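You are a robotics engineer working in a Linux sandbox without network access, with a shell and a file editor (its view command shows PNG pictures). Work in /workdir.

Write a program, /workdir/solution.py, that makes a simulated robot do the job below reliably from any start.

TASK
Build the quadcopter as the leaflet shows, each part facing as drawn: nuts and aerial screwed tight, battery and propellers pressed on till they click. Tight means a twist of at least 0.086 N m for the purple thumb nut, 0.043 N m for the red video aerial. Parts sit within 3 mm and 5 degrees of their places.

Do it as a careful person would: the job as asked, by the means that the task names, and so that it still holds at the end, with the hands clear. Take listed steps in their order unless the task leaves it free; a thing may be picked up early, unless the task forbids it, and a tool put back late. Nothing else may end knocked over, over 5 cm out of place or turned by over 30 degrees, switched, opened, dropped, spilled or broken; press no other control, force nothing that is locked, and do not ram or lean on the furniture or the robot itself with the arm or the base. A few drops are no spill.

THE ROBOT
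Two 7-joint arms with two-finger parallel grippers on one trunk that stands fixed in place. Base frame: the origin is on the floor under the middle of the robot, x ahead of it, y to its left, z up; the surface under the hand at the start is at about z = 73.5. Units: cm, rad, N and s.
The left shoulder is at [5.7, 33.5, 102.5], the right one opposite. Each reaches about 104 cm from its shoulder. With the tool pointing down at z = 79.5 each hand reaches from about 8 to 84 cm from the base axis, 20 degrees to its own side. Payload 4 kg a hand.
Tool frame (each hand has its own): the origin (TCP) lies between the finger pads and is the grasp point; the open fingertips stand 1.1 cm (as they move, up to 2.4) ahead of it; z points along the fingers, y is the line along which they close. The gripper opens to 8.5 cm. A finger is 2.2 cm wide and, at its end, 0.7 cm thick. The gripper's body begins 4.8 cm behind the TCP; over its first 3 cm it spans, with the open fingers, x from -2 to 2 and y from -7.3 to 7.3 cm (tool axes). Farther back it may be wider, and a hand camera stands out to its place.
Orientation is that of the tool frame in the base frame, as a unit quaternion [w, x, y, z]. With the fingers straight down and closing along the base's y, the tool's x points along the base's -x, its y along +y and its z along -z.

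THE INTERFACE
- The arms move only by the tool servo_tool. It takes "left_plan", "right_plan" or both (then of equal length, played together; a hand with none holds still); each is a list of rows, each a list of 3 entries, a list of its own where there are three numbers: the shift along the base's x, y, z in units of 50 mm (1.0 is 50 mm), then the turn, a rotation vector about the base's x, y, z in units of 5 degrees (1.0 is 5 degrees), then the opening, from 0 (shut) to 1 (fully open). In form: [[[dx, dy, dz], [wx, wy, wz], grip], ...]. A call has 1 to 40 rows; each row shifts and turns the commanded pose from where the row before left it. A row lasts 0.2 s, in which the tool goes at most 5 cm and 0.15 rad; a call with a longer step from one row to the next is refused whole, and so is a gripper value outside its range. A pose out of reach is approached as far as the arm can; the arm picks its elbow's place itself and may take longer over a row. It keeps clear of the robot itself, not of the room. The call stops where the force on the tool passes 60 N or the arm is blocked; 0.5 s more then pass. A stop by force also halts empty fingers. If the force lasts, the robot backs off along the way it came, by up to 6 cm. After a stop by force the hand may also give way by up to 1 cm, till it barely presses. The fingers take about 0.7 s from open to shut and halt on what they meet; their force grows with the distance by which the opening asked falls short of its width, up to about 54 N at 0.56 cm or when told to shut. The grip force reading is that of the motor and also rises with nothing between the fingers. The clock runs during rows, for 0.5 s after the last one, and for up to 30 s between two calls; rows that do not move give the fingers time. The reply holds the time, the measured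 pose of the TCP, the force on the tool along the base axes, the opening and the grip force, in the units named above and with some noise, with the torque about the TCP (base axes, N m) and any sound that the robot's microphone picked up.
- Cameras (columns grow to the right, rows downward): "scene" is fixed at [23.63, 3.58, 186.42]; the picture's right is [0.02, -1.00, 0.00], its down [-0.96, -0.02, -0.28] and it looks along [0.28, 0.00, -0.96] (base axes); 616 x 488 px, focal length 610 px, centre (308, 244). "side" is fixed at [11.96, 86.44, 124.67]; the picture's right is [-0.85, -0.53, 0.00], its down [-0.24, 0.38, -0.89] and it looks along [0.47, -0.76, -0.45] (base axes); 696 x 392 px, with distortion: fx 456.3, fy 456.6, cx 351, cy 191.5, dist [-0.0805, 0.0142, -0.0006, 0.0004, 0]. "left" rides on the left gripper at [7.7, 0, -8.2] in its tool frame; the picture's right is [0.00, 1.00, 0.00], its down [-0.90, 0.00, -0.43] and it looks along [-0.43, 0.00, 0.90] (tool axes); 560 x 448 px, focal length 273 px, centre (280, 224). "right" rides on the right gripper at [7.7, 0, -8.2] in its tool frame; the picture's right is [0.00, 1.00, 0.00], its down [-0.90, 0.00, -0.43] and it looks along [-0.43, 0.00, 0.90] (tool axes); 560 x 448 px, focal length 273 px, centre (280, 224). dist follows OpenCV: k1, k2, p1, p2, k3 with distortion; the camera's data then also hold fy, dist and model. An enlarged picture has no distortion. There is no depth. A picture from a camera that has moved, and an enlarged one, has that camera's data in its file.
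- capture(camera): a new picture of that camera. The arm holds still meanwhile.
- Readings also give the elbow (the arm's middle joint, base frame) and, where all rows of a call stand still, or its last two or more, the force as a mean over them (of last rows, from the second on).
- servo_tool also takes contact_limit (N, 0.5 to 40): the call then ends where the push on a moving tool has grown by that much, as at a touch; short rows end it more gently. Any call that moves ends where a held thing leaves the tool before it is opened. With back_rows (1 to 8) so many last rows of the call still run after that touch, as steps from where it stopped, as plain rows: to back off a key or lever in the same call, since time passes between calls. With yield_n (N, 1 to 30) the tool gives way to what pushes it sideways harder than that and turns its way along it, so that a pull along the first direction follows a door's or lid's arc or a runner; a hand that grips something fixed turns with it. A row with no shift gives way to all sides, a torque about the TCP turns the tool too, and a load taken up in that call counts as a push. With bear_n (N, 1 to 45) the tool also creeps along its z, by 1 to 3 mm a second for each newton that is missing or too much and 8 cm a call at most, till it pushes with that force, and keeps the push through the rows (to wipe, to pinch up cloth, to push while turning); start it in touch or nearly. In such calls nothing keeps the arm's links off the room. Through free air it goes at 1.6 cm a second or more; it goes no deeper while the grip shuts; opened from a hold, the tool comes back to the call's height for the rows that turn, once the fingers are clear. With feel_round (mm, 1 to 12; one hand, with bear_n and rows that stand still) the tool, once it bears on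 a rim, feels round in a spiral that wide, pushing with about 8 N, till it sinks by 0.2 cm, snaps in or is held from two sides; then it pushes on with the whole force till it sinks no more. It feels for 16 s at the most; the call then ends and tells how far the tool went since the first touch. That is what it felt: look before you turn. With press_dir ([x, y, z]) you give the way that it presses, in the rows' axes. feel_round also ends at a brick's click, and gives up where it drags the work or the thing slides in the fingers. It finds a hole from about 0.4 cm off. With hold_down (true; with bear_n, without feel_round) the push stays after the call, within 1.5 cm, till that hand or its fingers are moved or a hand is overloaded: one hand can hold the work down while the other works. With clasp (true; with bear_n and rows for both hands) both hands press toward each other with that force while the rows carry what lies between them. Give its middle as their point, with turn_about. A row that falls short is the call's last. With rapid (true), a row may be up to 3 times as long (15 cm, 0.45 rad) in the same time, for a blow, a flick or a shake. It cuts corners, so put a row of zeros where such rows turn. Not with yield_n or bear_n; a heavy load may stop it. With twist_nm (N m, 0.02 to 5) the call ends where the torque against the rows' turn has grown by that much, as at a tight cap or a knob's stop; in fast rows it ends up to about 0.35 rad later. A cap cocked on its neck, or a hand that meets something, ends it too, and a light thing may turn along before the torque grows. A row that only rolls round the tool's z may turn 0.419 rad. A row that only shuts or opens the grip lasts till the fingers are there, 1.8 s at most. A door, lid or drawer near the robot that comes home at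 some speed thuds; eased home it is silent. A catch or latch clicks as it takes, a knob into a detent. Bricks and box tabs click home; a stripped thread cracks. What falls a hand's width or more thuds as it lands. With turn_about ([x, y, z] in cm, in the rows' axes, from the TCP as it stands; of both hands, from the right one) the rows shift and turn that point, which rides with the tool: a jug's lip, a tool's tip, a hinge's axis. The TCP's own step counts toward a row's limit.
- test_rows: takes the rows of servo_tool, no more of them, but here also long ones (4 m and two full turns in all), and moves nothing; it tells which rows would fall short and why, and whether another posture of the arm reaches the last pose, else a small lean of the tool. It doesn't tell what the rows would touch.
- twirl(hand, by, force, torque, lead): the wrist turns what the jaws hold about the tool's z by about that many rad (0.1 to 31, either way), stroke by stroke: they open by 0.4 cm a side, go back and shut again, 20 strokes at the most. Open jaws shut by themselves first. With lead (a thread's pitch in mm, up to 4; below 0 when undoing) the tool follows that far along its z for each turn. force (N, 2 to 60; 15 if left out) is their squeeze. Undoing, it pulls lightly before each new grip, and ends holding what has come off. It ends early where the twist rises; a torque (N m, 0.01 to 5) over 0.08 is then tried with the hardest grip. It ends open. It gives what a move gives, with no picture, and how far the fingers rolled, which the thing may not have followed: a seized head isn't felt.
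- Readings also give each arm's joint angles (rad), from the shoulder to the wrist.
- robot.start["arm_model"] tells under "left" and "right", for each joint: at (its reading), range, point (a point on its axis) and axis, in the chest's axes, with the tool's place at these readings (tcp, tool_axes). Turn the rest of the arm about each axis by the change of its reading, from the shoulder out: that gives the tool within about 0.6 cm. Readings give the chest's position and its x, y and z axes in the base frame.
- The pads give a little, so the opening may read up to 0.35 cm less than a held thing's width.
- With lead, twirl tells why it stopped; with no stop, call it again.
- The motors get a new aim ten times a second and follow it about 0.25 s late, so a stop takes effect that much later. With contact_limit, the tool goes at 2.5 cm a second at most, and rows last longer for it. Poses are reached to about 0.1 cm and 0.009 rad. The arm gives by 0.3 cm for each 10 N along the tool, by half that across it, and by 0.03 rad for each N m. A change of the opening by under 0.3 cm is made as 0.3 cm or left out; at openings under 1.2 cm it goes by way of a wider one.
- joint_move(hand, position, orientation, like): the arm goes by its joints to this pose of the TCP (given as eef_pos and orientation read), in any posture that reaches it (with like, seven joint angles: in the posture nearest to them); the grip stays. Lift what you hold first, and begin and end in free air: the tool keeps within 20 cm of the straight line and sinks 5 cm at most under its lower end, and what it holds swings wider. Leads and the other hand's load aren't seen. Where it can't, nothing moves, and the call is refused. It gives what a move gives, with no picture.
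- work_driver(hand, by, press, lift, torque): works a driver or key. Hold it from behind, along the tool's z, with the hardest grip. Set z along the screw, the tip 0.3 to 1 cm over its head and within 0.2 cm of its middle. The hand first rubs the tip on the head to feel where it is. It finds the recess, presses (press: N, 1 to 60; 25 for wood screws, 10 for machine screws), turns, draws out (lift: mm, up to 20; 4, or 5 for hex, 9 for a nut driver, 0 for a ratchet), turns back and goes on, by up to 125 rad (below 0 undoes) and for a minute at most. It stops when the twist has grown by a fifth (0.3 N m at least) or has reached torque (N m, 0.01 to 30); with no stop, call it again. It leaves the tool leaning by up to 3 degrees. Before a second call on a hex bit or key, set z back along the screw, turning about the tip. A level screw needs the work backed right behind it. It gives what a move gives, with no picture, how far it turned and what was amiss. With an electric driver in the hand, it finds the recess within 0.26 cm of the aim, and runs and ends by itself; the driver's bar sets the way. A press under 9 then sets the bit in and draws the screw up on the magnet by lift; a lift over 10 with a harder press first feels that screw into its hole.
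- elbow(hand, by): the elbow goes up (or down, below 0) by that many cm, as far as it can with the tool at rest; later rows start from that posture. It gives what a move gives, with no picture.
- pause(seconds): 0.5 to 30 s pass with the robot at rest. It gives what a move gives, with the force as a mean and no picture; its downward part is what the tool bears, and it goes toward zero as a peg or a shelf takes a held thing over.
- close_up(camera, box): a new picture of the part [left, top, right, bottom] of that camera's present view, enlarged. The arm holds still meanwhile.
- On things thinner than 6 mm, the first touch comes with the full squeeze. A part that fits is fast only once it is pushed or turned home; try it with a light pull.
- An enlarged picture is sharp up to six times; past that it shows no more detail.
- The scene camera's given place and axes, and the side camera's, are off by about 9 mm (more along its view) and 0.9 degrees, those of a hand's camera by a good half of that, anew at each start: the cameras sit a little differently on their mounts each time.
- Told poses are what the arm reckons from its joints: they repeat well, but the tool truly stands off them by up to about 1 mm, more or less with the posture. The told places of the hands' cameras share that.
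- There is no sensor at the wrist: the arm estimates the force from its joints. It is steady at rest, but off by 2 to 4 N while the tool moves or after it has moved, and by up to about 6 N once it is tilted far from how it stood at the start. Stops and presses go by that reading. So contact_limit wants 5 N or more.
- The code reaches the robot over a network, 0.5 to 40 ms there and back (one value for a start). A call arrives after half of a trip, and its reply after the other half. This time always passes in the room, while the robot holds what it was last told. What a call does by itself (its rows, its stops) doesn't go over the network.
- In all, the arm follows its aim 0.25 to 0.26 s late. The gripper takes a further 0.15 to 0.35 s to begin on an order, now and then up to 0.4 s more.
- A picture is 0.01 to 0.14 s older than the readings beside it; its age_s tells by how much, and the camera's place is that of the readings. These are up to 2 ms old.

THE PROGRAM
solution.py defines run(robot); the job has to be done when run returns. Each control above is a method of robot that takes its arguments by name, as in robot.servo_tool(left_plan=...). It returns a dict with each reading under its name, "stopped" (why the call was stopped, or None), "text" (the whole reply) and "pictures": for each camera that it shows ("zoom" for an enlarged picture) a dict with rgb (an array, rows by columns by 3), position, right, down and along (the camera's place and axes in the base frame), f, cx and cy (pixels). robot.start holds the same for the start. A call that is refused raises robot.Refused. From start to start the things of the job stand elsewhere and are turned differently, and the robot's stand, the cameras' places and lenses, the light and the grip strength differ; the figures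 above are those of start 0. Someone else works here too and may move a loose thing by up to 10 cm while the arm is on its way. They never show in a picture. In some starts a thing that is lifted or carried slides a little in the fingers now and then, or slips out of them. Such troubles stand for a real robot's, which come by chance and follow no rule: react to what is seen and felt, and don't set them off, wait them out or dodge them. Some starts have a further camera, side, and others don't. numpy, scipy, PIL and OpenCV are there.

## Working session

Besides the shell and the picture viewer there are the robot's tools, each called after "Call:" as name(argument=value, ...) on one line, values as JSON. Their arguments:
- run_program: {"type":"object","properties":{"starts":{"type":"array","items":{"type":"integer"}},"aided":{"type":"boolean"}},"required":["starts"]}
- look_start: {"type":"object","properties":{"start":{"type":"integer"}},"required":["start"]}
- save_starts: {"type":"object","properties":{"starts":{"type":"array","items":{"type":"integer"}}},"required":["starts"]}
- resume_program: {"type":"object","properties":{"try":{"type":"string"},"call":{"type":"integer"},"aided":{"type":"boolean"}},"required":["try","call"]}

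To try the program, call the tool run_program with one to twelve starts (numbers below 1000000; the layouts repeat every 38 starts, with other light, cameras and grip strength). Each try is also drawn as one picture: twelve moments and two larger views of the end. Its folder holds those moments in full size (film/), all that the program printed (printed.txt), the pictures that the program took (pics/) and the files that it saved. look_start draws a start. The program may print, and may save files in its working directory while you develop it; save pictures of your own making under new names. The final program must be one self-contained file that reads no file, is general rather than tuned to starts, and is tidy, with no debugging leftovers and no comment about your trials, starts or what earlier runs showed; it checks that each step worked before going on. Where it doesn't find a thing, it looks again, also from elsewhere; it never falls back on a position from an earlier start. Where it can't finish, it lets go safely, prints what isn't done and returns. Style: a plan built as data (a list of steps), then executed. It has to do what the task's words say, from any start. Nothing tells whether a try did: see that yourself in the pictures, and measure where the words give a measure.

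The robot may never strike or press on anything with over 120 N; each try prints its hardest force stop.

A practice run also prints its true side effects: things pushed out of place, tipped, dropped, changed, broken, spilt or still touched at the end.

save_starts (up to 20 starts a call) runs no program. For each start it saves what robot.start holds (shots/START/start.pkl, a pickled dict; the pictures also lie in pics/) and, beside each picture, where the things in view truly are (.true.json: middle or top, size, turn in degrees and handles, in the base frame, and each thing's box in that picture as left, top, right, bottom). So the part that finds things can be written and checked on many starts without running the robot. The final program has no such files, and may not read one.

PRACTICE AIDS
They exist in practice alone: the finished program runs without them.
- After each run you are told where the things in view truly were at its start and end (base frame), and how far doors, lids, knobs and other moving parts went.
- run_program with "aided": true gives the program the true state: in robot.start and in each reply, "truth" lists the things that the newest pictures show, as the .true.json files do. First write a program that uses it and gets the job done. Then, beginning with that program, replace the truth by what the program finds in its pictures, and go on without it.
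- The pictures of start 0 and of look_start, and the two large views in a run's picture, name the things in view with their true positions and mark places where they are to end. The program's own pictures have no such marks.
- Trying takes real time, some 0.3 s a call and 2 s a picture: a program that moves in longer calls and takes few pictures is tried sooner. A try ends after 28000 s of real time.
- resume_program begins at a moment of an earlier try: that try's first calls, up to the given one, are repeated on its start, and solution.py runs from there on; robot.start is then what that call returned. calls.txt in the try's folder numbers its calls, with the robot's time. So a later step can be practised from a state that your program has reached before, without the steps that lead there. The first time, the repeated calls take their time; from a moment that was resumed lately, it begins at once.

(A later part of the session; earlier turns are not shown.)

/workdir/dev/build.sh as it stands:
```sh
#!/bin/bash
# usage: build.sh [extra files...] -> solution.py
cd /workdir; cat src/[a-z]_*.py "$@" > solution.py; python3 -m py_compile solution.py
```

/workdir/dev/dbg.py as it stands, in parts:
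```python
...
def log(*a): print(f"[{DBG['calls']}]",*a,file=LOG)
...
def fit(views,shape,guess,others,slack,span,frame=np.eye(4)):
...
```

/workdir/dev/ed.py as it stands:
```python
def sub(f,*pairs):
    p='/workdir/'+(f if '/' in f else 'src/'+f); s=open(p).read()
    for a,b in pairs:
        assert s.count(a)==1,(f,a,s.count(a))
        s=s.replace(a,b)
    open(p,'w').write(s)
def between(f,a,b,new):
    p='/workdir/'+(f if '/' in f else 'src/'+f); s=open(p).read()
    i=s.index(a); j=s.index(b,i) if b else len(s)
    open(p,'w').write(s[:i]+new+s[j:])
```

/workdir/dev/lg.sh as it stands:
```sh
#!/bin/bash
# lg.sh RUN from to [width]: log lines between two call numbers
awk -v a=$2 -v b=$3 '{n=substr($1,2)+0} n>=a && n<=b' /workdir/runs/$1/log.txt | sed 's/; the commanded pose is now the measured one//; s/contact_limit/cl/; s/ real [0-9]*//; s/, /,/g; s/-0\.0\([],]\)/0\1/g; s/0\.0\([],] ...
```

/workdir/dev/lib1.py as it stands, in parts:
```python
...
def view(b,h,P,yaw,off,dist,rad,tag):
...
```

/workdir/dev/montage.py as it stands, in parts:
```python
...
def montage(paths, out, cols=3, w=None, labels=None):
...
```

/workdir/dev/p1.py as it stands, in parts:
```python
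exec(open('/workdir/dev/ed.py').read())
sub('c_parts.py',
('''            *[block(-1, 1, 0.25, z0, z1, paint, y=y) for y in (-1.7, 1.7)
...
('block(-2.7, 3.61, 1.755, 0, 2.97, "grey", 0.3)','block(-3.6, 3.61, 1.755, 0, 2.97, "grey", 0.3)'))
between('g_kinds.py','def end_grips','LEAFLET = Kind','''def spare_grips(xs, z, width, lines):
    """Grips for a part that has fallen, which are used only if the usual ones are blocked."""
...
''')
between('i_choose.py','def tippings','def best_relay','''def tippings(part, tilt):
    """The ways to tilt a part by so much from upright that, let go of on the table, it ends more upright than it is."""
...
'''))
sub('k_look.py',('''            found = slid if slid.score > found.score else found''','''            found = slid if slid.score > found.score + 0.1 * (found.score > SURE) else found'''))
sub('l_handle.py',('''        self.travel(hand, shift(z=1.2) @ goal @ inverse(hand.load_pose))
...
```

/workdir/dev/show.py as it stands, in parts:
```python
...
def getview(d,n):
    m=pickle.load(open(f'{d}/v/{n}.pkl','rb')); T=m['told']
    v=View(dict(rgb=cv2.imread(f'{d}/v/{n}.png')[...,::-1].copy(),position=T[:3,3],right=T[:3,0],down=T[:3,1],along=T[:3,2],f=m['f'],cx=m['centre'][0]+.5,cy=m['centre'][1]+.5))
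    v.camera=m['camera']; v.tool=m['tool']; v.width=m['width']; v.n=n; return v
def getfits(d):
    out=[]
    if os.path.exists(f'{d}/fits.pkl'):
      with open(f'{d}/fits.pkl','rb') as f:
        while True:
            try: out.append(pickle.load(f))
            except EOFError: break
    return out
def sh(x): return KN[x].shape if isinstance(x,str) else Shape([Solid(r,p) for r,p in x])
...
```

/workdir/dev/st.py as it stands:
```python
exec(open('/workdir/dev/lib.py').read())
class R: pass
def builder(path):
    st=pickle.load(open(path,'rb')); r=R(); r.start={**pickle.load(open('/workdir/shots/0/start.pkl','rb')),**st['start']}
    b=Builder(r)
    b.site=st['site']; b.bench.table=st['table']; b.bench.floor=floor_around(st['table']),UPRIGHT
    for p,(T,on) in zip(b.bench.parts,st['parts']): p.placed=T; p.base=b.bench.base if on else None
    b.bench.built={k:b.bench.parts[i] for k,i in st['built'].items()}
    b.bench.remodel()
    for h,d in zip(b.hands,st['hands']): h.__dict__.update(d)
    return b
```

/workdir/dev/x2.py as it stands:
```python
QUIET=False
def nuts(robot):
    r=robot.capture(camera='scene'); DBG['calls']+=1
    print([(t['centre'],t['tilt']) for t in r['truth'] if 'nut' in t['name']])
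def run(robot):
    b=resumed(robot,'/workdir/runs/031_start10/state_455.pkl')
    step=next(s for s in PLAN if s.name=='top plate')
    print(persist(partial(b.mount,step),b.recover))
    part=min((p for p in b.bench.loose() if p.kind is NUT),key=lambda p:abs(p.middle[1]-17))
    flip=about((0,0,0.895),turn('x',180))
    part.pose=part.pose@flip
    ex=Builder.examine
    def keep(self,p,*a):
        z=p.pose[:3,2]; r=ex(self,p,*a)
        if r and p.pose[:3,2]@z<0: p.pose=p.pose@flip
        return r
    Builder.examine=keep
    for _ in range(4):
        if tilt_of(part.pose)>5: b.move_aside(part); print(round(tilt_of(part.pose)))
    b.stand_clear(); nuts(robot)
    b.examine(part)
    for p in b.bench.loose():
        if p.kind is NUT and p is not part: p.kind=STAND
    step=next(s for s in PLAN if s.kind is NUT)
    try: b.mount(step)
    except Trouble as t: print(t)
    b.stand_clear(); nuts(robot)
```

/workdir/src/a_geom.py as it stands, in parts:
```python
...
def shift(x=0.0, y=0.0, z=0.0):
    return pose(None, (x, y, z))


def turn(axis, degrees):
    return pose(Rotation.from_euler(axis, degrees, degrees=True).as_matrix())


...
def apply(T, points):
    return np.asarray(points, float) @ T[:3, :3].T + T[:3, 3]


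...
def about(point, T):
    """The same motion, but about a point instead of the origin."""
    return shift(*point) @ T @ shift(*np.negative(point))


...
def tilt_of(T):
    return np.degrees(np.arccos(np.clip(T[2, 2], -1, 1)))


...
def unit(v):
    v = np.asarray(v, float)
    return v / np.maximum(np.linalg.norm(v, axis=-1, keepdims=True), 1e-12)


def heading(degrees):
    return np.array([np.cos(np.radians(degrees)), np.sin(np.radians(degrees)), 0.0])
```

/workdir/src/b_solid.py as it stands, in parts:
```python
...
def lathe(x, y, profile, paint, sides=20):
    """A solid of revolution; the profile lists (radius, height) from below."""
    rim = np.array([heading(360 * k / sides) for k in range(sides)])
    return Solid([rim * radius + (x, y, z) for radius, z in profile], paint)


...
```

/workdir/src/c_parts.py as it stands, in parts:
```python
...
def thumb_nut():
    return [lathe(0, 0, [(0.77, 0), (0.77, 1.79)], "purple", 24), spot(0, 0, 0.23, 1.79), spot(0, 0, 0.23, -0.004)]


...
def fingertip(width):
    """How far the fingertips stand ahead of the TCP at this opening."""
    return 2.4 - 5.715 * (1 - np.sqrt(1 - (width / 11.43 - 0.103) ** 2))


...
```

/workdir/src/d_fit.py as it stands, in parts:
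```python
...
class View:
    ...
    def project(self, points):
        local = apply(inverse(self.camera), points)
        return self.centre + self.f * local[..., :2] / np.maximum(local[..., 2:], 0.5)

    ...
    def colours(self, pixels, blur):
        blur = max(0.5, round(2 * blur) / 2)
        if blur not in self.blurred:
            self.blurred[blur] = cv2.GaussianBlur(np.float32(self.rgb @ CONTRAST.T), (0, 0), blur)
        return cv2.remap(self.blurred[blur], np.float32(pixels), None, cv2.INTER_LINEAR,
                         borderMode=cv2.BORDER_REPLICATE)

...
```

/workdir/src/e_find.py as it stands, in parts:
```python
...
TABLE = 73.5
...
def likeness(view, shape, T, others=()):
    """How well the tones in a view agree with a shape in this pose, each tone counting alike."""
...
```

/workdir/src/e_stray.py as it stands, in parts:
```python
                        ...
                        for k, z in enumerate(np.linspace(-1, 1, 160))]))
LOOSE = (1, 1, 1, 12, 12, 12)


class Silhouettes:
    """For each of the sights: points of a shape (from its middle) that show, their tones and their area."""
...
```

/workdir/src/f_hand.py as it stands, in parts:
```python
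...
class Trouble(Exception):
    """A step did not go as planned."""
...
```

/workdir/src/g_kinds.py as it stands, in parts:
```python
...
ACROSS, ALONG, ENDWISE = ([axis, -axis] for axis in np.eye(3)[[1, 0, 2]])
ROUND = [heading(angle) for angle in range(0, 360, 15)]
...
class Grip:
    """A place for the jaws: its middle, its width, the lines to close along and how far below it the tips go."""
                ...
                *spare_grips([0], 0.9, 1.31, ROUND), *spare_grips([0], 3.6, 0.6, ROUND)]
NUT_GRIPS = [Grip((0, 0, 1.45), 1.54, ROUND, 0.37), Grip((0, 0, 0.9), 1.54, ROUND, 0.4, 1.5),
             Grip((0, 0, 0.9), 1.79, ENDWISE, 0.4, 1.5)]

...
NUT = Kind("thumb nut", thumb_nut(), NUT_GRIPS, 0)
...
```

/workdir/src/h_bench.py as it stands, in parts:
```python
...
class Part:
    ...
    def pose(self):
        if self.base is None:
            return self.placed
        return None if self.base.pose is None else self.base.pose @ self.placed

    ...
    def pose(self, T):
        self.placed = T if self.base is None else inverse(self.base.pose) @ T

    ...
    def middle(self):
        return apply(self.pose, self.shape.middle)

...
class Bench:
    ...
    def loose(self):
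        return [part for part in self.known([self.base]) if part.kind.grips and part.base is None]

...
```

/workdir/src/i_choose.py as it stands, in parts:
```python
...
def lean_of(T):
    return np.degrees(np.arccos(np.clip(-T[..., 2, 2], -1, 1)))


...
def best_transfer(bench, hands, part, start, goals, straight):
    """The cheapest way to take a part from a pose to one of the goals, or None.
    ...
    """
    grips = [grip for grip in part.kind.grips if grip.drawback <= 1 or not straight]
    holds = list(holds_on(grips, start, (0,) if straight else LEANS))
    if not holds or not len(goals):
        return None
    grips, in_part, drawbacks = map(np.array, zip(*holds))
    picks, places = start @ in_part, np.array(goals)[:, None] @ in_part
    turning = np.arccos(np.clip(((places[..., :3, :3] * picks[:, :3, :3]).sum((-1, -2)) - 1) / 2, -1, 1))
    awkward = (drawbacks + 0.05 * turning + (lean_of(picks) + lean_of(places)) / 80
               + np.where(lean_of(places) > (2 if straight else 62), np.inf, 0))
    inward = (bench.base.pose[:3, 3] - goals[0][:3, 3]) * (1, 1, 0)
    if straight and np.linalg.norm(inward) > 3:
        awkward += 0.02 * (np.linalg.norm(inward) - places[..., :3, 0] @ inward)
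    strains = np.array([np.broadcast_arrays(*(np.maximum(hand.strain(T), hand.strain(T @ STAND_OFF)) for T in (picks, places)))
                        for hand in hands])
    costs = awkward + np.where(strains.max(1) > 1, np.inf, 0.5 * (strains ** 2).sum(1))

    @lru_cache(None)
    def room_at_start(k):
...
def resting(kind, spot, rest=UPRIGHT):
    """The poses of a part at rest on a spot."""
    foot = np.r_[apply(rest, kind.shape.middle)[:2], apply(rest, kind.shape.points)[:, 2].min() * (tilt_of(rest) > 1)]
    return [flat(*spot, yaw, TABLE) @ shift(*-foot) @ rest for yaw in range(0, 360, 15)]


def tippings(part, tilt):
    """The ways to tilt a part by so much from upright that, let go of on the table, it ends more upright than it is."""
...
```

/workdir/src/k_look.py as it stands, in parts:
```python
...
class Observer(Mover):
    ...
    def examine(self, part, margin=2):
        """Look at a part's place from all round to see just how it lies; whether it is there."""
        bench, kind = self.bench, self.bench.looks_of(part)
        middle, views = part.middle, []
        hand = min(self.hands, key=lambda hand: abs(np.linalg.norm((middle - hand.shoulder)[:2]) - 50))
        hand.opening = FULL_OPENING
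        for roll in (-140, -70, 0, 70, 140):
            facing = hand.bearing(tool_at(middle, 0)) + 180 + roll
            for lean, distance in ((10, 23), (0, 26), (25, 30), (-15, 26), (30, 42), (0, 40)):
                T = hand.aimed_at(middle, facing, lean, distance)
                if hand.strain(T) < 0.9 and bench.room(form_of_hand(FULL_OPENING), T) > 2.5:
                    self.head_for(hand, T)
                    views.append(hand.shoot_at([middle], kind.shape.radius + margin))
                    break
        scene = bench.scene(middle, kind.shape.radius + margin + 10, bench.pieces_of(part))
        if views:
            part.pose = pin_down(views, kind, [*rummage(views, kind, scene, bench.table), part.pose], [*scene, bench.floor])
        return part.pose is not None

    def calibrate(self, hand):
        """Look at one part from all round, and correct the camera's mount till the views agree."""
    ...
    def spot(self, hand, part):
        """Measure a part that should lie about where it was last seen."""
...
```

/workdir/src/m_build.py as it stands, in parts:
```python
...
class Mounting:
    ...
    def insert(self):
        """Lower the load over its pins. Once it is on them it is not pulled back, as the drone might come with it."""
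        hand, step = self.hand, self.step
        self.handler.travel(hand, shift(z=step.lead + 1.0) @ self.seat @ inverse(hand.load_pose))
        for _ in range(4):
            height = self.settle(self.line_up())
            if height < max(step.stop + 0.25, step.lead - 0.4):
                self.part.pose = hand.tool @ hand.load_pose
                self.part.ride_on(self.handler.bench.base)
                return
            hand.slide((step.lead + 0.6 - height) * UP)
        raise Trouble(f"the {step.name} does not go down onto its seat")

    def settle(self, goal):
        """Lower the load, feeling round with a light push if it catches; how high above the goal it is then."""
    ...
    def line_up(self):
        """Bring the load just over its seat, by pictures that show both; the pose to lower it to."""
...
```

Call:
resume_program(try="031_start10", call=455, aided=true)

```text
start 10: the program ran to its end; ended at 2217 s after 450 calls; force stops 0; side effects: none; picture: runs/033_start10/film.png
truly, at the start (base frame, cm): drone bottom plate middle [55.3, 5.1, 76.2], turned 179.0 degrees; blue motor driver board middle [43.1, -0.7, 74.1], turned -16.0 degrees; purple flight controller middle [35.7, 2.3, 74.1], turned 160.0 degrees; small drone camera middle [40.8, -7.5, 74.8], turned -157.0 degrees; drone top plate middle [46.7, 40.9, 74.1], turned -93.0 degrees; red motor arm middle [41.1, 17.0, 76.0], turned -149.0 degrees; red motor arm middle [60.0, 42.1, 76.0], turned -110.0 degrees; white motor arm middle [69.2, 6.6, 76.0], turned -72.0 degrees; white motor arm middle [58.1, 28.9, 76.0], turned -128.0 degrees; purple thumb nut middle [68.1, 47.3, 74.4], turned -126.0 degrees; purple thumb nut middle [60.0, 17.4, 74.4],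 turned 116.0 degrees; purple thumb nut middle [44.0, 56.7, 74.4], turned 87.0 degrees; purple thumb nut middle [80.9, 34.6, 74.4], turned -107.0 degrees; red video aerial middle [35.5, 38.0, 74.3], turned 3.0 degrees; grey flight battery middle [72.4, -7.6, 75.0], turned -162.0 degrees; yellow propeller middle [42.8, -23.8, 74.6], turned -90.0 degrees
truly, at the end (base frame, cm): drone bottom plate middle [48.6, 4.2, 76.2], turned -163.0 degrees; blue motor driver board middle [49.0, 3.3, 75.0], turned -163.0 degrees; small drone camera middle [46.6, 10.8, 75.7], turned -163.0 degrees; drone top plate middle [48.7, 4.2, 78.1], turned -163.0 degrees; red motor arm middle [40.7, 8.2, 76.0], turned 153.0 degrees; red motor arm middle [52.9, 12.1, 76.0], turned 62.0 degrees; white motor arm middle [44.4, -3.9, 76.0], turned -118.0 degrees; white motor arm middle [56.7, -0.2, 76.0], turned -28.0 degrees; purple thumb nut middle [68.1, 47.3, 74.4], turned -126.0 degrees; purple thumb nut middle [36.1, -1.9, 74.4], turned 132.0 degrees; purple thumb nut middle [44.0, 56.7, 74.4], turned 87.0 degrees; purple thumb nut middle [80.9, 34.6, 74.4], turned -107.0 degrees; red video aerial middle [35.5, 38.0, 74.3], turned 3.0 degrees; grey flight battery middle [72.4, -7.6, 75.0], turned -162.0 degrees; yellow propeller middle [42.8, -23.8, 74.6], turned -90.0 degrees; blue propeller middle [41.4, -41.8, 74.6], turned -146.0 degrees
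456 the top plate was not found
True
180
180
180
180
[([68.1, 47.3, 74.4], 0), ([36.1, 0.1, 74.4], 0), ([44.0, 56.7, 74.4], 0), ([80.9, 34.6, 74.4], 0)]
no thumb nut could be taken up
[([68.1, 47.3, 74.4], 0), ([36.1, -1.9, 74.4], 0), ([44.0, 56.7, 74.4], 0), ([80.9, 34.6, 74.4], 0)]
```

```bash
cd /workdir; grep "> take\|TROUBLE" runs/033_start10/log.txt | head -8 | cut -c1-140; ls runs/033_start10/state*; cat > dev/t9.py <<'E'
exec(open('/workdir/dev/st.py').read())
B=builder(sorted(glob.glob('/workdir/runs/033_start10/state_*.pkl'))[1]); b=B.bench
p=min((p for p in b.loose() if p.kind is NUT),key=lambda p:abs(p.middle[1]-17))
p.pose=p.pose@about((0,0,0.895),turn('x',180))
for tilt in range(10,130,10):
    T=list(tippings(p,tilt)); t=time.time()
    o=best_transfer(b,B.hands,p,p.pose,[x for r in T for x in resting(NUT,(50,28),r)],False)
    print(tilt,len(T),o and (lean_of(p.pose@o.hold).round(),lean_of(o.goal@o.hold).round(),o.cost.round(2)),round(time.time()-t,1))
E
python3 dev/t9.py
```

```text
[456] TROUBLE the top plate was not found
[511] > take thumb nut[59.9, 17.4, 74.4] left lean0/0 open3.0 cost0.25 real 190
[534] > take thumb nut[36.1, 0.0, 74.4] right lean0/0 open3.0 cost0.25 real 314
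[559] > take thumb nut[35.9, -0.1, 74.4] left lean0/0 open3.0 cost0.25 real 441
[582] > take thumb nut[36.1, 0.0, 74.4] left lean0/0 open3.0 cost0.25 real 566
[618] > take thumb nut[36.0, 0.1, 74.4] left lean0/0 open3.0 cost0.25 real 700
[641] > take thumb nut[36.1, -1.9, 74.4] right lean0/0 open3.0 cost0.25 real 823
[666] > take thumb nut[35.9, -1.9, 74.4] right lean0/0 open3.0 cost0.25 real 956
runs/033_start10/state_498.pkl
runs/033_start10/state_511.pkl
10 24 None 0.3
20 24 None 0.3
30 24 None 0.3
40 24 None 0.3
50 24 None 0.3
60 24 None 0.3
70 24 None 0.7
80 24 None 0.9
90 24 None 1.2
100 24 None 1.6
110 24 None 1.0
120 24 None 0.6
```

```bash
cd /workdir; python3 - <<'E'
exec(open('/workdir/dev/ed.py').read())
sub('g_kinds.py',('''NUT_GRIPS = [Grip((0, 0, 1.45), 1.54, ROUND, 0.37), Grip((0, 0, 0.9), 1.54, ROUND, 0.4, 1.5),
             Grip((0, 0, 0.9), 1.79, ENDWISE, 0.4, 1.5)]''','''NUT_GRIPS = [Grip((0, 0, 1.45), 1.54, ROUND, 0.37), *[Grip((0, 0, z), 1.54, ROUND, 0.4, 1.5) for z in (0.9, 0.35)],
             Grip((0, 0, 0.9), 1.79, ENDWISE, 0.4, 1.5)]'''))
E
python3 dev/t9.py; timeout 500 python3 dev/t5.py nut camera | cut -c1-170
```

```text
10 24 None 0.6
20 24 None 0.5
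30 24 None 0.5
40 24 None 0.4
50 24 None 0.4
60 24 None 0.4
70 24 None 0.9
80 24 None 1.1
90 24 None 1.9
100 24 None 2.7
110 24 None 1.2
120 24 None 0.8
camera down[-1. -0. -0.] m1.09 (55, 28) (l g0 c1.7 lean35/55 tilt0) OK 0 s
camera down[-1. -0. -0.] m1.09 (42, -25) (r g0 c1.7 lean35/55 tilt0) OK 0 s
camera down[-1. -0. -0.] m1.09 (66, -26) (r g0 c1.3 lean35/55 tilt0) OK 0 s
camera down[-0. -1. -0.] m0.68 (55, 28) (l g2 c3.1 lean35/55 tilt0) OK 0 s
camera down[-0. -1. -0.] m0.68 (42, -25) (r g2 c3.4 lean35/55 tilt0) OK 0 s
camera down[-0. -1. -0.] m0.68 (66, -26) (r g2 c3.2 lean24/56 tilt10)->0 OK 1 s
camera down[-0.  0.  1.] m0.79 (55, 28) (l g0 c1.7 lean35/55 tilt90)->40 (l g0 c0.5 lean35/5 tilt0) OK 2 s
camera down[-0.  0.  1.] m0.79 (42, -25) (r g0 c1.4 lean35/55 tilt90)->40 (r g0 c0.5 lean35/5 tilt0) OK 2 s
camera down[-0.  0.  1.] m0.79 (66, -26) (r g0 c1.4 lean35/55 tilt90)->40 (l g0 c0.5 lean24/16 tilt0) OK 2 s
camera down[ 0.  1. -0.] m0.68 (55, 28) (l g2 c3.5 lean35/55 tilt0) OK 0 s
camera down[ 0.  1. -0.] m0.68 (42, -25) (l g2 c2.9 lean35/55 tilt0) OK 0 s
camera down[ 0.  1. -0.] m0.68 (66, -26) (r g2 c3.0 lean35/55 tilt0) OK 0 s
camera down[ 0.6 -0.  -0.8] m0.23 (55, 28) (l g0 c0.5 lean24/16 tilt0) OK 0 s
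camera down[ 0.6 -0.  -0.8] m0.23 (42, -25) (r g0 c0.5 lean0/40 tilt0) OK 0 s
camera down[ 0.6 -0.  -0.8] m0.23 (66, -26) (r g0 c0.5 lean0/40 tilt0) OK 0 s
camera down[ 1.  0. -0.] m0.25 (55, 28) (l g0 c1.9 lean35/55 tilt0) OK 0 s
camera down[ 1.  0. -0.] m0.25 (42, -25) (r g0 c1.6 lean45/45 tilt0) OK 0 s
camera down[ 1.  0. -0.] m0.25 (66, -26) (r g0 c1.2 lean35/55 tilt0) OK 0 s
thumb nut down[-1.  -0.1 -0. ] m0.10 (55, 28) (l g0 c1.8 lean25/56 tilt10)->1 OK 1 s
thumb nut down[-1.  -0.1 -0. ] m0.10 (42, -25) (l g0 c1.6 lean25/56 tilt10)->1 OK 1 s
thumb nut down[-1.  -0.1 -0. ] m0.10 (66, -26) (r g0 c1.2 lean14/48 tilt30)->1 OK 1 s
thumb nut down[-0.  0.  1.] m0.76 (55, 28) (r g1 c2.4 lean52/17 tilt110)->90 (r g0 c1.5 lean25/56 tilt10)->1 OK 52 s
thumb nut down[-0.  0.  1.] m0.76 (42, -25) (l g1 c2.4 lean52/18 tilt110)->1 OK 48 s
thumb nut down[-0.  0.  1.] m0.76 (66, -26) (l g1 c2.5 lean52/18 tilt110)->90 (r g0 c1.5 lean25/56 tilt10)->1 OK 57 s
```

```bash
cd /workdir; python3 - <<'E'
exec(open('/workdir/dev/ed.py').read())
sub('i_choose.py',('''    awkward = (drawbacks + 0.05 * turning + (lean_of(picks) + lean_of(places)) / 80
               + np.where(lean_of(places) > (2 if straight else 62), np.inf, 0))
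''','''    tips, half_widths = np.array([(fingertip(grip.width), grip.width / 2 + 1) for grip in grips]).T
    x, y, z, height = np.moveaxis(places[..., 2, :], -1, 0)
    barred = (height + tips * z - 1.1 * abs(x) - half_widths * abs(y) < TABLE) | (lean_of(places) > (2 if straight else 62))
    awkward = drawbacks + 0.05 * turning + (lean_of(picks) + lean_of(places)) / 80 + np.where(barred, np.inf, 0)
'''))
E
python3 dev/t9.py; dev/build.sh dev/dbg.py dev/x2.py
```

```text
10 24 None 0.6
20 24 None 0.5
30 24 None 0.5
40 24 None 0.5
50 24 None 0.5
60 24 None 0.5
70 24 None 0.5
80 24 None 0.5
90 24 None 0.5
100 24 (np.float64(45.0), np.float64(35.0), np.float64(2.97)) 0.7
110 24 (np.float64(52.0), np.float64(18.0), np.float64(2.49)) 0.7
120 24 (np.float64(45.0), np.float64(15.0), np.float64(2.32)) 1.2
```

Call:
resume_program(try="031_start10", call=455, aided=true)

```text
start 10: the program ran to its end; ended at 1359 s after 172 calls; force stops 0; side effects: none; picture: runs/034_start10/film.png
truly, at the start (base frame, cm): drone bottom plate middle [55.3, 5.1, 76.2], turned 179.0 degrees; blue motor driver board middle [43.1, -0.7, 74.1], turned -16.0 degrees; purple flight controller middle [35.7, 2.3, 74.1], turned 160.0 degrees; small drone camera middle [40.8, -7.5, 74.8], turned -157.0 degrees; drone top plate middle [46.7, 40.9, 74.1], turned -93.0 degrees; red motor arm middle [41.1, 17.0, 76.0], turned -149.0 degrees; red motor arm middle [60.0, 42.1, 76.0], turned -110.0 degrees; white motor arm middle [69.2, 6.6, 76.0], turned -72.0 degrees; white motor arm middle [58.1, 28.9, 76.0], turned -128.0 degrees; purple thumb nut middle [68.1, 47.3, 74.4], turned -126.0 degrees; purple thumb nut middle [60.0, 17.4, 74.4], turned 116.0 degrees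; purple thumb nut middle [44.0, 56.7, 74.4], turned 87.0 degrees; purple thumb nut middle [80.9, 34.6, 74.4], turned -107.0 degrees; red video aerial middle [35.5, 38.0, 74.3], turned 3.0 degrees; grey flight battery middle [72.4, -7.6, 75.0], turned -162.0 degrees; yellow propeller middle [42.8, -23.8, 74.6], turned -90.0 degrees
truly, at the end (base frame, cm): drone bottom plate middle [45.7, 1.7, 76.2], turned 153.0 degrees; blue motor driver board middle [45.3, 0.8, 75.0], turned 153.0 degrees; small drone camera middle [48.8, 7.8, 75.7], turned 153.0 degrees; drone top plate middle [45.7, 1.7, 78.1], turned 153.0 degrees; red motor arm middle [42.7, 10.1, 76.0], turned 110.0 degrees; red motor arm middle [54.2, 4.5, 76.0], turned 20.0 degrees; white motor arm middle [37.0, -1.3, 76.0], turned -160.0 degrees; white motor arm middle [48.5, -7.0, 76.0], turned -70.0 degrees; purple thumb nut middle [68.1, 47.3, 74.4], turned -126.0 degrees; purple thumb nut middle [44.1, 6.1, 78.6], turned -170.0 degrees; purple thumb nut middle [44.0, 56.7, 74.4], turned 87.0 degrees; purple thumb nut middle [80.9, 34.6, 74.4], turned -107.0 degrees; red video aerial middle [35.5, 38.0, 74.3], turned 3.0 degrees; grey flight battery middle [72.4, -7.6, 75.0], turned -162.0 degrees; yellow propeller middle [42.8, -23.8, 74.6], turned -90.0 degrees; blue propeller middle [41.4, -41.8, 74.6], turned -146.0 degrees
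456 the top plate was not found
True
88
0
[]
the front left nut is not on its seat
[([68.1, 47.3, 74.4], 0), ([44.1, 6.1, 78.6], 180), ([44.0, 56.7, 74.4], 0), ([80.9, 34.6, 74.4], 0)]
```

```bash
cd /workdir; dev/lg.sh 034_start10 560 700 190 | grep -v "pin_down\|^\[[0-9]*\] [lr] [0-9]*  t" | tail -50; ls runs/034_start10/v | sort -n | awk -F. '$1>545 && $2=="png"' | tr '\n' ' '
```

```text
[599] l 1 {'bear_n': 15} t1275 p[44.04,5.89,81.03] e[0,0,0] w1.56 F[-2.0,2.9,12.2] T0.07
[600] l 1 {'bear_n': 15} t1276 p[44.03,5.84,81.0] e[0,0,0] w1.6 F[-1.5,4.0,15.3] T-0.02
[601] l 1 {'bear_n': 15} t1277 p[44.03,5.82,80.94] e[0,0,0] w1.6 F[-2.8,1.2,13.9] T-0.03
[602] l 1 {'bear_n': 15} t1277 p[44.01,5.81,80.89] e[0,0,0] w1.56 F[-2.9,3.3,13.7] T-0.23
[603] l 1 {'bear_n': 15} t1278 p[43.99,5.8,80.83] e[0,0,0] w1.52 F[-1.7,2.8,14.1] T-0.29
[604] l 1 {'bear_n': 15} t1279 p[43.97,5.8,80.79] e[0,0,0] w1.48 F[-2.4,1.1,13.3] T-0.07
[605] l 1 {'bear_n': 15} t1280 p[43.95,5.83,80.75] e[0,0,0] w1.52 F[-2.8,2.9,14.6] T0.04
[606] l 5 {'bear_n': 1} t1281 p[43.97,5.88,80.74] e[0,0,0] w1.52 F[1.3,0.7,0.6] T-0.28
[607] < tighten 0.053
[608] l twirl {'hand': 'left','by': 13,'force': 15,'torque': 0.05,'lead': 0.7} t1298 p[44.0,5.96,80.64] e[0,0,0] w2.32 F[-0.1,2.0,-0.8] fingers rolled: 1.344 strokes: 2 stopped: the twist at
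[608] > measure
[609]   fit#609 measure_drone drone score 0.30 n678 d[0.32,-0.23,0] rot[0,0,-0.6]
[609]   fit#609 measure_drone drone score 0.86 n650 d[0.04,0.05,0] rot[0,0,-0.1]
[609]   fit#609 measure thumb nut score 0.48 n224 d[0.01,-0.01,0] rot[-0.1,0,0]
[609]   fit#609 measure thumb nut score 0.48 n224 d[0.01,-0.01,-0.3] rot[-0.1,0,0]
[609]   fit#609 measure thumb nut score 0.26 n242 d[0.02,0,0.46] rot[0.1,-0.2,0]
[609]   fit#609 measure thumb nut score 0.26 n242 d[0.02,0.01,0.16] rot[0,-0.2,0]
[609]   fit#609 measure thumb nut score 0.16 n257 d[0,0.01,0.44] rot[0,0.1,0]
[609]   fit#609 measure thumb nut score 0.16 n257 d[0.02,0,0.14] rot[0,-0.1,0]
[609] < seated front left nut [-0.02,-0.01,0] tilt 0.1 yaw -0.0
[610] > tighten
[612] l 5 {'bear_n': 15} t1305 p[43.96,6.0,81.16] e[0,0,0] w1.52 F[-4.3,3.0,14.8] T-0.22
[613] l 1 {'bear_n': 15} t1306 p[43.97,5.99,81.09] e[0,0,0] w1.48 F[-4.0,4.5,16.6] T-0.14
[614] l 1 {'bear_n': 15} t1306 p[43.95,5.96,81.07] e[0,0,0] w1.52 F[-1.2,5.9,13.4] T0.11
[615] l 1 {'bear_n': 15} t1307 p[43.96,5.92,81.05] e[0,0,0] w1.56 F[-2.9,3.3,13.2] T0.11
[616] l 1 {'bear_n': 15} t1308 p[43.96,5.89,81.0] e[0,0,0] w1.6 F[-3.3,2.8,13.1] T0.03
[617] l 1 {'bear_n': 15} t1309 p[43.94,5.87,80.95] e[0,0,0] w1.6 F[-3.5,3.0,14.4] T0.08
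[618] l 1 {'bear_n': 15} t1309 p[43.94,5.85,80.88] e[0,0,0] w1.56 F[-1.7,2.0,12.7] T-0.14
[619] l 1 {'bear_n': 15} t1310 p[43.92,5.85,80.83] e[0,0,0] w1.52 F[-4.7,3.9,15.6] T-0.13
[620] l 1 {'bear_n': 15} t1311 p[43.93,5.86,80.79] e[0,0,0] w1.48 F[-4.6,4.1,13.0] T0.14
[621] l 5 {'bear_n': 1} t1312 p[43.94,5.88,80.8] e[0,0,0] w1.48 F[-2.1,1.1,1.6] T0.06
[622] < tighten 0.083
[623] l twirl {'hand': 'left','by': 13,'force': 15,'torque': 0.05,'lead': 0.7} t1351 p[44.06,6.03,80.7] e[0,0,0] w2.32 F[0.2,1.0,-1.8] fingers rolled: 4.59 strokes: 6 stopped: the twist at t
[623] > measure
[624]   fit#624 measure_drone drone score 0.09 n635 d[0.29,0.02,0] rot[0,0,-0.9]
[624]   fit#624 measure_drone drone score 0.13 n670 d[0.47,-0.57,0] rot[0,0,-2.3]
[624]   fit#624 measure_drone drone score 0.07 n622 d[0.63,-0.13,0] rot[0,0,-0.1]
[624]   fit#624 measure_drone drone score 0.12 n654 d[0.66,-0.31,0] rot[0,0,-1.3]
[624]   fit#624 measure_drone drone score 0.07 n610 d[0.4,-0.2,0] rot[0,0,-0.4]
[624]   fit#624 measure_drone drone score 0.19 n601 d[0.31,0.01,0] rot[0,0,-1.4]
[624]   fit#624 measure_drone drone score 0.26 n594 d[0.34,-0.47,0] rot[0,0,-1.4]
[624]   fit#624 measure_drone drone score 0.82 n527 d[-0.03,0,0.01] rot[0,0,-1.6]
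[624]   fit#624 measure thumb nut score 0.47 n239 d[0,0.01,-0.04] rot[-0.2,0.1,0]
[624]   fit#624 measure thumb nut score 0.46 n239 d[0,0.01,-0.34] rot[-0.3,0.1,0]
[624]   fit#624 measure thumb nut score 0.26 n267 d[0.01,0.03,0.44] rot[0.1,0,0]
[624]   fit#624 measure thumb nut score 0.27 n267 d[0.01,0.03,0.14] rot[0.1,-0.1,0]
[624]   fit#624 measure thumb nut score 0.27 n268 d[0.01,0.03,-0.15] rot[0.1,-0.1,0]
[624]   fit#624 measure thumb nut score 0.18 n284 d[0.03,0.02,0.2] rot[-0.1,-0.6,-0.1]
[624] > let_go left
[625] > let_go right
scene458.png 549.png 556.png 558.png 560.png 562.png 564.png 566.png 570.png 573.png 575.png 579.png 594.png 609.png 624.png 
```

```bash
cd /workdir; dev/lg.sh 034_start10 570 598 200 | grep -v "fit#" | cut -c1-200; python3 - <<'E'
import cv2,numpy as np
ims=[]
for n in (558,560,562,564,566,570,573,579):
    im=cv2.imread(f'runs/034_start10/v/{n}.png'); 
    if n in (558,560,562,564,566): im=im[104:344,160:400]
    else: im=im[:,56:504]
    ims.append(cv2.resize((255*(im/255.)**.7).astype(np.uint8),(340,340),interpolation=cv2.INTER_AREA))
cv2.imwrite('dev/m.png',np.vstack([np.hstack(ims[:4]),np.hstack(ims[4:])]))
E
```

```text
[571] l 1  t1191 p[36.04,-11.99,78.4] e[3.06,1.9,-37.35] w1.6 F[-0.6,2.3,-0.1]
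[571] < take 1.0
[572] l 11  t1194 p[44.13,6.02,83.37] e[3.11,1.96,-37.28] w1.6 F[0.9,0.3,0.5]
[572] > line_up
[574] l 1  t1196 p[44.08,5.9,82.74] e[3.12,1.91,-37.22] w1.6 F[2.3,-0.6,1.2]
[575] > settle 
[575] > lower left 
[576] l 1  t1196 p[44.05,5.86,82.71] e[3.11,1.84,-37.26] w1.6 F[1.3,0,-0.2]
[577] l 14 {'cl': 8} t1199 p[44.06,5.96,81.13] e[0,0,0] w1.6 F[0.4,1.5,0.2] stopped in row 12 (left hand): the force on the tool changed by as much as was asked; the commanded pose now lies on the row
[577] < lower 0.037
[577] < settle 0.037
[577] > screw
[578] l twirl {'hand': 'left','by': 13,'force': 15,'torque': 0.05,'lead': 0.7} t1214 p[44.01,6.04,81.12] e[0,0,0] w2.4 F[1.5,1.6,-0.2] fingers rolled: 1.222 strokes: 2 stopped: the twist at the wrist 
[578] > measure
[579] < seated front left nut [0.02,-0.02,-0.1] tilt 0.5 yaw 0.0
[580] l 1  t1216 p[43.86,5.95,81.13] e[0.01,-0.03,0.03] w2.4 F[-0.7,-0.2,1.5]
[580] > tighten
[581] l 1  t1217 p[43.87,5.95,81.13] e[0.02,-0.03,0.03] w1.48 F[0,0.5,1.4]
[582] l 5 {'bear_n': 15} t1219 p[43.88,5.95,81.11] e[0,0,0] w1.48 F[-2.3,3.9,15.6] T-0.19
[583] l 1 {'bear_n': 15} t1219 p[43.86,5.95,81.1] e[0,0,0] w1.48 F[-1.4,1.6,15.3] T-0.11
[584] l 1 {'bear_n': 15} t1220 p[43.9,5.93,81.07] e[0,0,0] w1.52 F[-2.9,5.0,12.7] T0.19
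[585] l 1 {'bear_n': 15} t1221 p[43.91,5.91,81.02] e[0,0,0] w1.56 F[-1.9,3.1,14.2] T0.11
[586] l 1 {'bear_n': 15} t1222 p[43.92,5.88,81.0] e[0,0,0] w1.6 F[0.2,3.5,10.1] T-0.03
[587] l 1 {'bear_n': 15} t1222 p[43.93,5.85,80.93] e[0,0,0] w1.6 F[-1.6,1.7,14.9] T-0.05
[588] l 1 {'bear_n': 15} t1223 p[43.92,5.83,80.88] e[0,0,0] w1.56 F[-1.0,2.7,16.3] T-0.21
[589] l 1 {'bear_n': 15} t1224 p[43.92,5.78,80.85] e[0,0,0] w1.52 F[-0.4,2.2,12.9] T-0.22
[590] l 1 {'bear_n': 15} t1225 p[43.9,5.77,80.81] e[0,0,0] w1.52 F[-1.2,-0.1,11.8] T0.14
[591] l 5 {'bear_n': 1} t1226 p[43.88,5.81,80.82] e[0,0,0] w1.52 F[1.1,-1.2,1.9] T-0.09
[592] l 1  t1228 p[43.88,5.82,80.82] e[0,0.01,0] w2.28 F[0.3,0.3,-2.0]
[592] < tighten 0.09
[593] l twirl {'hand': 'left','by': 13,'force': 15,'torque': 0.05,'lead': 0.7} t1268 p[44.03,5.93,80.73] e[0,0,0] w2.28 F[-0.3,0.1,0] fingers rolled: 6.946 strokes: 5 stopped: the twist at the wrist r
[593] > measure
[594] < seated front left nut [-0.02,-0.04,0.02] tilt 0.3 yaw -0.0
[595] l 7  t1271 p[44.0,5.92,81.16] e[0.04,-0.02,0.04] w2.28 F[0.4,1.4,-0.4]
[595] > tighten
[596] l 1  t1272 p[44.0,5.92,81.15] e[0.04,-0.02,0.03] w1.48 F[0.3,1.5,-0.5]
[597] l 5 {'bear_n': 15} t1274 p[44.02,5.93,81.12] e[0,0,0] w1.48 F[-0.8,3.6,13.3] T-0.13
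[598] l 1 {'bear_n': 15} t1274 p[44.02,5.93,81.07] e[0,0,0] w1.52 F[-1.4,1.8,15.2] T0.09
```

View /workdir/dev/m.png

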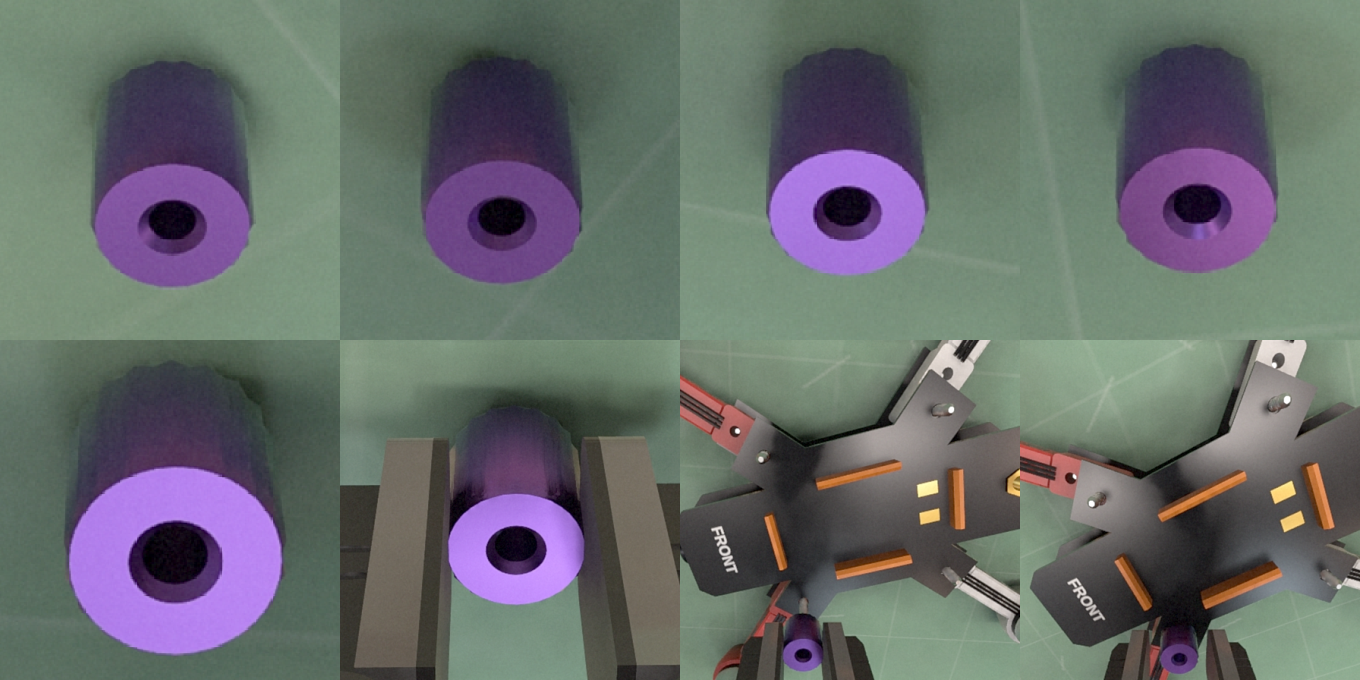

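```bash
cd /workdir
python3 - <<'E'
exec(open('/workdir/dev/ed.py').read())
sub('c_parts.py',('''    return [lathe(0, 0, [(0.77, 0), (0.77, 1.79)], "purple", 24), spot(0, 0, 0.23, 1.79), spot(0, 0, 0.23, -0.004)]''',
'''    """Its hole is countersunk from below."""
    return [lathe(0, 0, [(0.77, 0), (0.77, 1.79)], "purple", 24), spot(0, 0, 0.23, 1.79), spot(0, 0, 0.335, -0.004)]'''))
E
cat > dev/t10.py <<'E'
"""which way up is a nut? all examine() of nuts"""
import os,re
exec(open('/workdir/dev/show.py').read().split("if __name__")[0])
flip=about((0,0,0.895),turn('x',180)); ims=[]; labels=[]
for d in sys.argv[1:]:
    F=[f for f in getfits(d) if f['who']=='pin_down' and f['name']=='thumb nut']
    for n in sorted({f['n'] for f in F}):
        views=[getview(d,k) for k in range(n,n+10) if os.path.exists(f'{d}/v/{k}.pkl')][:5]
        fs=[f for f in F if f['n']==n]; oth=[(sh(s),T) for s,T in fs[0]['others']]
        r=max((fit(views,NUT.shape,f['pose'],oth,LOOSE,0.2) for f in fs[:4]),key=lambda r:r.score)
        if r.score<0.4: continue
        T=r.pose if r.pose[2,2]>-0.5 else r.pose@flip
        a,b=[fit(views,NUT.shape,X,oth,LOOSE,0.2) for X in (T,T@flip)]
        la,lb=[np.mean([likeness(v,NUT.shape,x.pose,oth) for v in views]) for x in (a,b)]
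        def ring(X):
            out=[]
            for v in views:
                if unit(v.eye-X[:3,3])@X[:3,2]<-0.25:
                    c=[v.colours(v.project(apply(X,np.array(ROUND)*r))[None],1)[0] for r in (0.29,0.4)]
                    out.append(round(float(np.median(np.linalg.norm(c[0]-c[1],axis=1))),1))
            return out
        print(d[-11:],n,'tilt',round(tilt_of(T)),f'{a.score:.2f}*{la:.2f} / {b.score:.2f}*{lb:.2f}',ring(a.pose),ring(b.pose),flush=True)
        best=a.pose if a.score*la>b.score*lb else b.pose
        v=max(views,key=lambda v:abs(unit(v.eye-best[:3,3])@best[:3,2])); h=int(1.4*v.f/np.linalg.norm(v.eye-best[:3,3]))
        ims.append(cv2.resize((255*(cv2.getRectSubPix(v.rgb,(2*h,2*h),tuple(map(float,v.project(apply(best,NUT.shape.middle)))))/255.)**.7).astype(np.uint8),(130,130)))
        labels.append(f"{n} {'top' if unit(v.eye-best[:3,3])@best[:3,2]>0 else 'under'}")
montage(ims,'/workdir/dev/m.png',10,None,labels)
E
timeout 560 python3 dev/t10.py runs/034_start10 runs/031_start{15,18,2,3,16,21,23} runs/028_start*
```

```text
034_start10 528 tilt 90 0.73*0.82 / 0.75*0.83 [7.1, 11.7] [1.0]
034_start10 556 tilt 0 0.82*0.77 / 0.91*0.68 [] [21.4, 38.3, 23.8, 77.1, 36.1]
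031_start15 542 tilt 1 0.92*0.77 / 0.67*0.66 [] [0.9, 1.2, 0.8, 1.1, 1.0]
031_start15 658 tilt 90 0.87*0.80 / 0.79*0.78 [13.9, 11.3] [1.0]
031_start15 684 tilt 0 0.94*0.78 / 0.68*0.67 [] [0.9, 0.9, 0.9, 1.0, 0.8]
031_start18 670 tilt 90 0.80*0.81 / 0.78*0.82 [8.5] [0.6]
031_start18 695 tilt 0 0.92*0.76 / 0.66*0.66 [] [0.7, 1.0, 0.9, 0.9, 1.0]
/031_start2 491 tilt 2 0.74*0.80 / 0.51*0.68 [] [0.5, 5.6, 0.8, 0.6]
/031_start2 538 tilt 1 0.83*0.81 / 0.58*0.69 [] [0.6, 3.7, 0.7, 0.5]
/031_start2 585 tilt 0 0.95*0.76 / 0.68*0.66 [] [0.5, 2.3, 1.1, 1.0, 0.7]
/031_start2 666 tilt 90 0.81*0.81 / 0.74*0.80 [12.8, 10.5] [1.1]
/031_start2 692 tilt 0 0.96*0.76 / 0.69*0.65 [] [0.5, 1.3, 1.1, 1.0, 1.1]
/031_start2 809 tilt 0 0.95*0.75 / 0.69*0.65 [] [0.7, 1.6, 0.9, 0.9, 0.9]
/031_start3 491 tilt 90 0.83*0.84 / 0.78*0.83 [9.8] [0.9]
/031_start3 547 tilt 90 0.84*0.85 / 0.69*0.82 [] [0.7, 0.7]
/031_start3 568 tilt 90 0.84*0.81 / 0.75*0.80 [12.1] [0.8, 0.7]
/031_start3 593 tilt 1 0.79*0.72 / 0.88*0.65 [] [20.0, 80.7, 32.3, 38.3, 45.8]
/031_start3 650 tilt 8 0.52*0.55 / 0.52*0.54 [] [3.2, 8.1, 4.0, 1.0, 4.7]
/031_start3 661 tilt 89 0.84*0.83 / 0.78*0.81 [9.9] [0.8, 1.0]
031_start16 441 tilt 0 0.95*0.75 / 0.69*0.65 [] [0.5, 1.6, 0.7, 1.2, 0.9]
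031_start23 334 tilt 0 0.95*0.74 / 0.69*0.64 [] [1.0, 1.2, 1.0, 0.7, 0.9]
031_start23 386 tilt 0 0.94*0.75 / 0.69*0.65 [] [0.5, 0.9, 0.6, 0.9, 1.0]
028_start11 326 tilt 1 0.90*0.76 / 0.65*0.66 [] [1.3, 1.4, 1.3, 1.1, 1.7]
028_start13 343 tilt 1 0.79*0.70 / 0.57*0.61 [] [1.2, 1.7, 1.3, 1.6, 1.7]
```

View /workdir/dev/m.png

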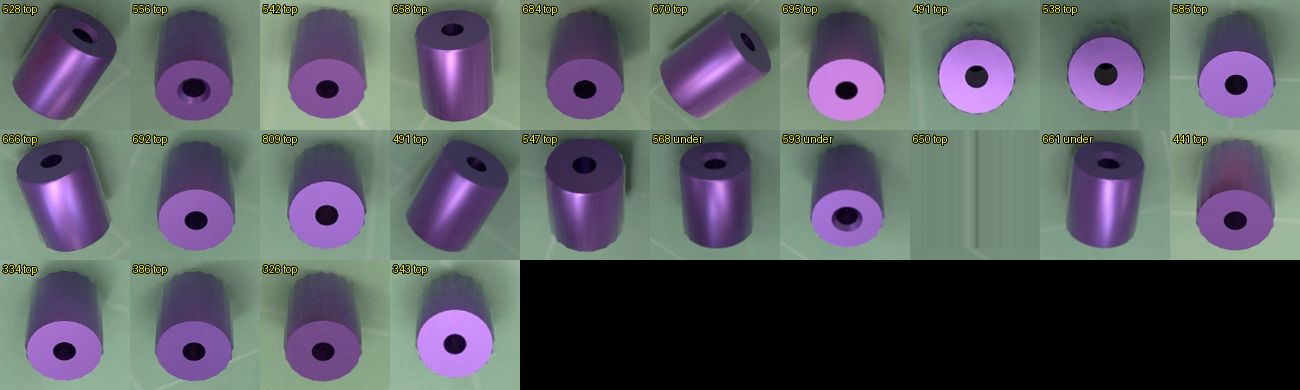

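```bash
cd /workdir; for d in runs/02[48]_start* runs/031_start*; do awk '/> mount /{m=$0} /< settle/{ if (m ~ /nut/) print $NF}' $d/log.txt; done | sort -n | awk '{a[NR]=$1} END{print NR,a[1],a[2],a[3],a[int(NR/2)],a[NR-2],a[NR-1],a[NR]}'
python3 - <<'E'
exec(open('/workdir/dev/ed.py').read())
sub('c_parts.py',('''    """Its hole is countersunk from below."""
''',''),('spot(0, 0, 0.335, -0.004)','spot(0, 0, 0.23, -0.004)'))
open('/workdir/src/e_stray.py','a').write('''def right_way_up(views, T):
    """A nut's pose or the one turned over, whichever has the rim of the countersunk hole at its foot."""
    rim = np.array([[radius * heading(angle) for angle in range(0, 360, 15)] for radius in (0.29, 0.4)])

    def contrast(T):
        sides = [view.colours(view.project(apply(T, rim)), 1) for view in views if unit(view.eye - T[:3, 3]) @ T[:3, 2] < -0.25]
        return np.median([np.linalg.norm(inner - outer, axis=1) for inner, outer in sides]) if sides else PLAIN_CONTRAST
    return max(T, T @ NUT_TURNED_OVER, key=contrast)


''')
sub('e_stray.py',('''LOOSE = (1, 1, 1, 12, 12, 12)
''','''LOOSE = (1, 1, 1, 12, 12, 12)
NUT_TURNED_OVER = shift(z=1.79) @ turn("x", 180)
PLAIN_CONTRAST = 4.0
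'''))
sub('k_look.py',('''        return part.pose is not None

    def calibrate''','''        if kind is NUT and part.pose is not None:
            part.pose = right_way_up(views, part.pose)
        return part.pose is not None

    def calibrate'''))
sub('m_build.py',('''            height = self.settle(self.line_up())
''','''            height = self.settle(self.line_up())
            if step.kind is NUT and height < 0.17:
                hand.load_pose, hand.origin = hand.load_pose @ NUT_TURNED_OVER, hand.origin @ NUT_TURNED_OVER
                raise Trouble(f"the {step.name} is upside down, as it meets no thread")
'''))
E
tail -c 900 src/e_stray.py | head -20
```

```text
27 0.33 0.349 0.36 0.393 0.437 0.439 0.453
  outcomes.append((found.score * alike * (1 - tilt_of(found.pose) / 5000), found.pose))
    merit, T = max(outcomes, key=lambda outcome: outcome[0])
    if merit < 0.35:
        return None
    upright_on_table = tilt_of(T) < 4 and abs(T[2, 3] - TABLE) < 0.25
    return flat(*T[:2, 3], yaw_of(T), TABLE) if upright_on_table else T


def right_way_up(views, T):
    """A nut's pose or the one turned over, whichever has the rim of the countersunk hole at its foot."""
    rim = np.array([[radius * heading(angle) for angle in range(0, 360, 15)] for radius in (0.29, 0.4)])

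    def contrast(T):
        sides = [view.colours(view.project(apply(T, rim)), 1) for view in views if unit(view.eye - T[:3, 3]) @ T[:3, 2] < -0.25]
        return np.median([np.linalg.norm(inner - outer, axis=1) for inner, outer in sides]) if sides else PLAIN_CONTRAST
    return max(T, T @ NUT_TURNED_OVER, key=contrast)
```

```bash
cd /workdir; dev/build.sh dev/dbg.py; python3 -c "import ast;ast.parse(open('solution.py').read())"; du -sh runs; df -h . | tail -1; cat > dev/sum.sh <<'E'
#!/bin/bash
for d in /workdir/runs/$1_start*; do echo "== ${d##*_} $(tail -1 $d/printed.txt | cut -c1-60) | $(grep -o 'real [0-9]*' $d/log.txt | tail -1)"; grep "TROUBLE\|INJECT\|Traceback" $d/log.txt | grep -v INJECT | sed 's/TROUBLE the //' | cut -c1-70 | head -${2:-12} | paste -sd'|' ; done
E
chmod +x dev/sum.sh
```

```text
11G	runs
/dev/vda        252G   13G   69G  16% /
```

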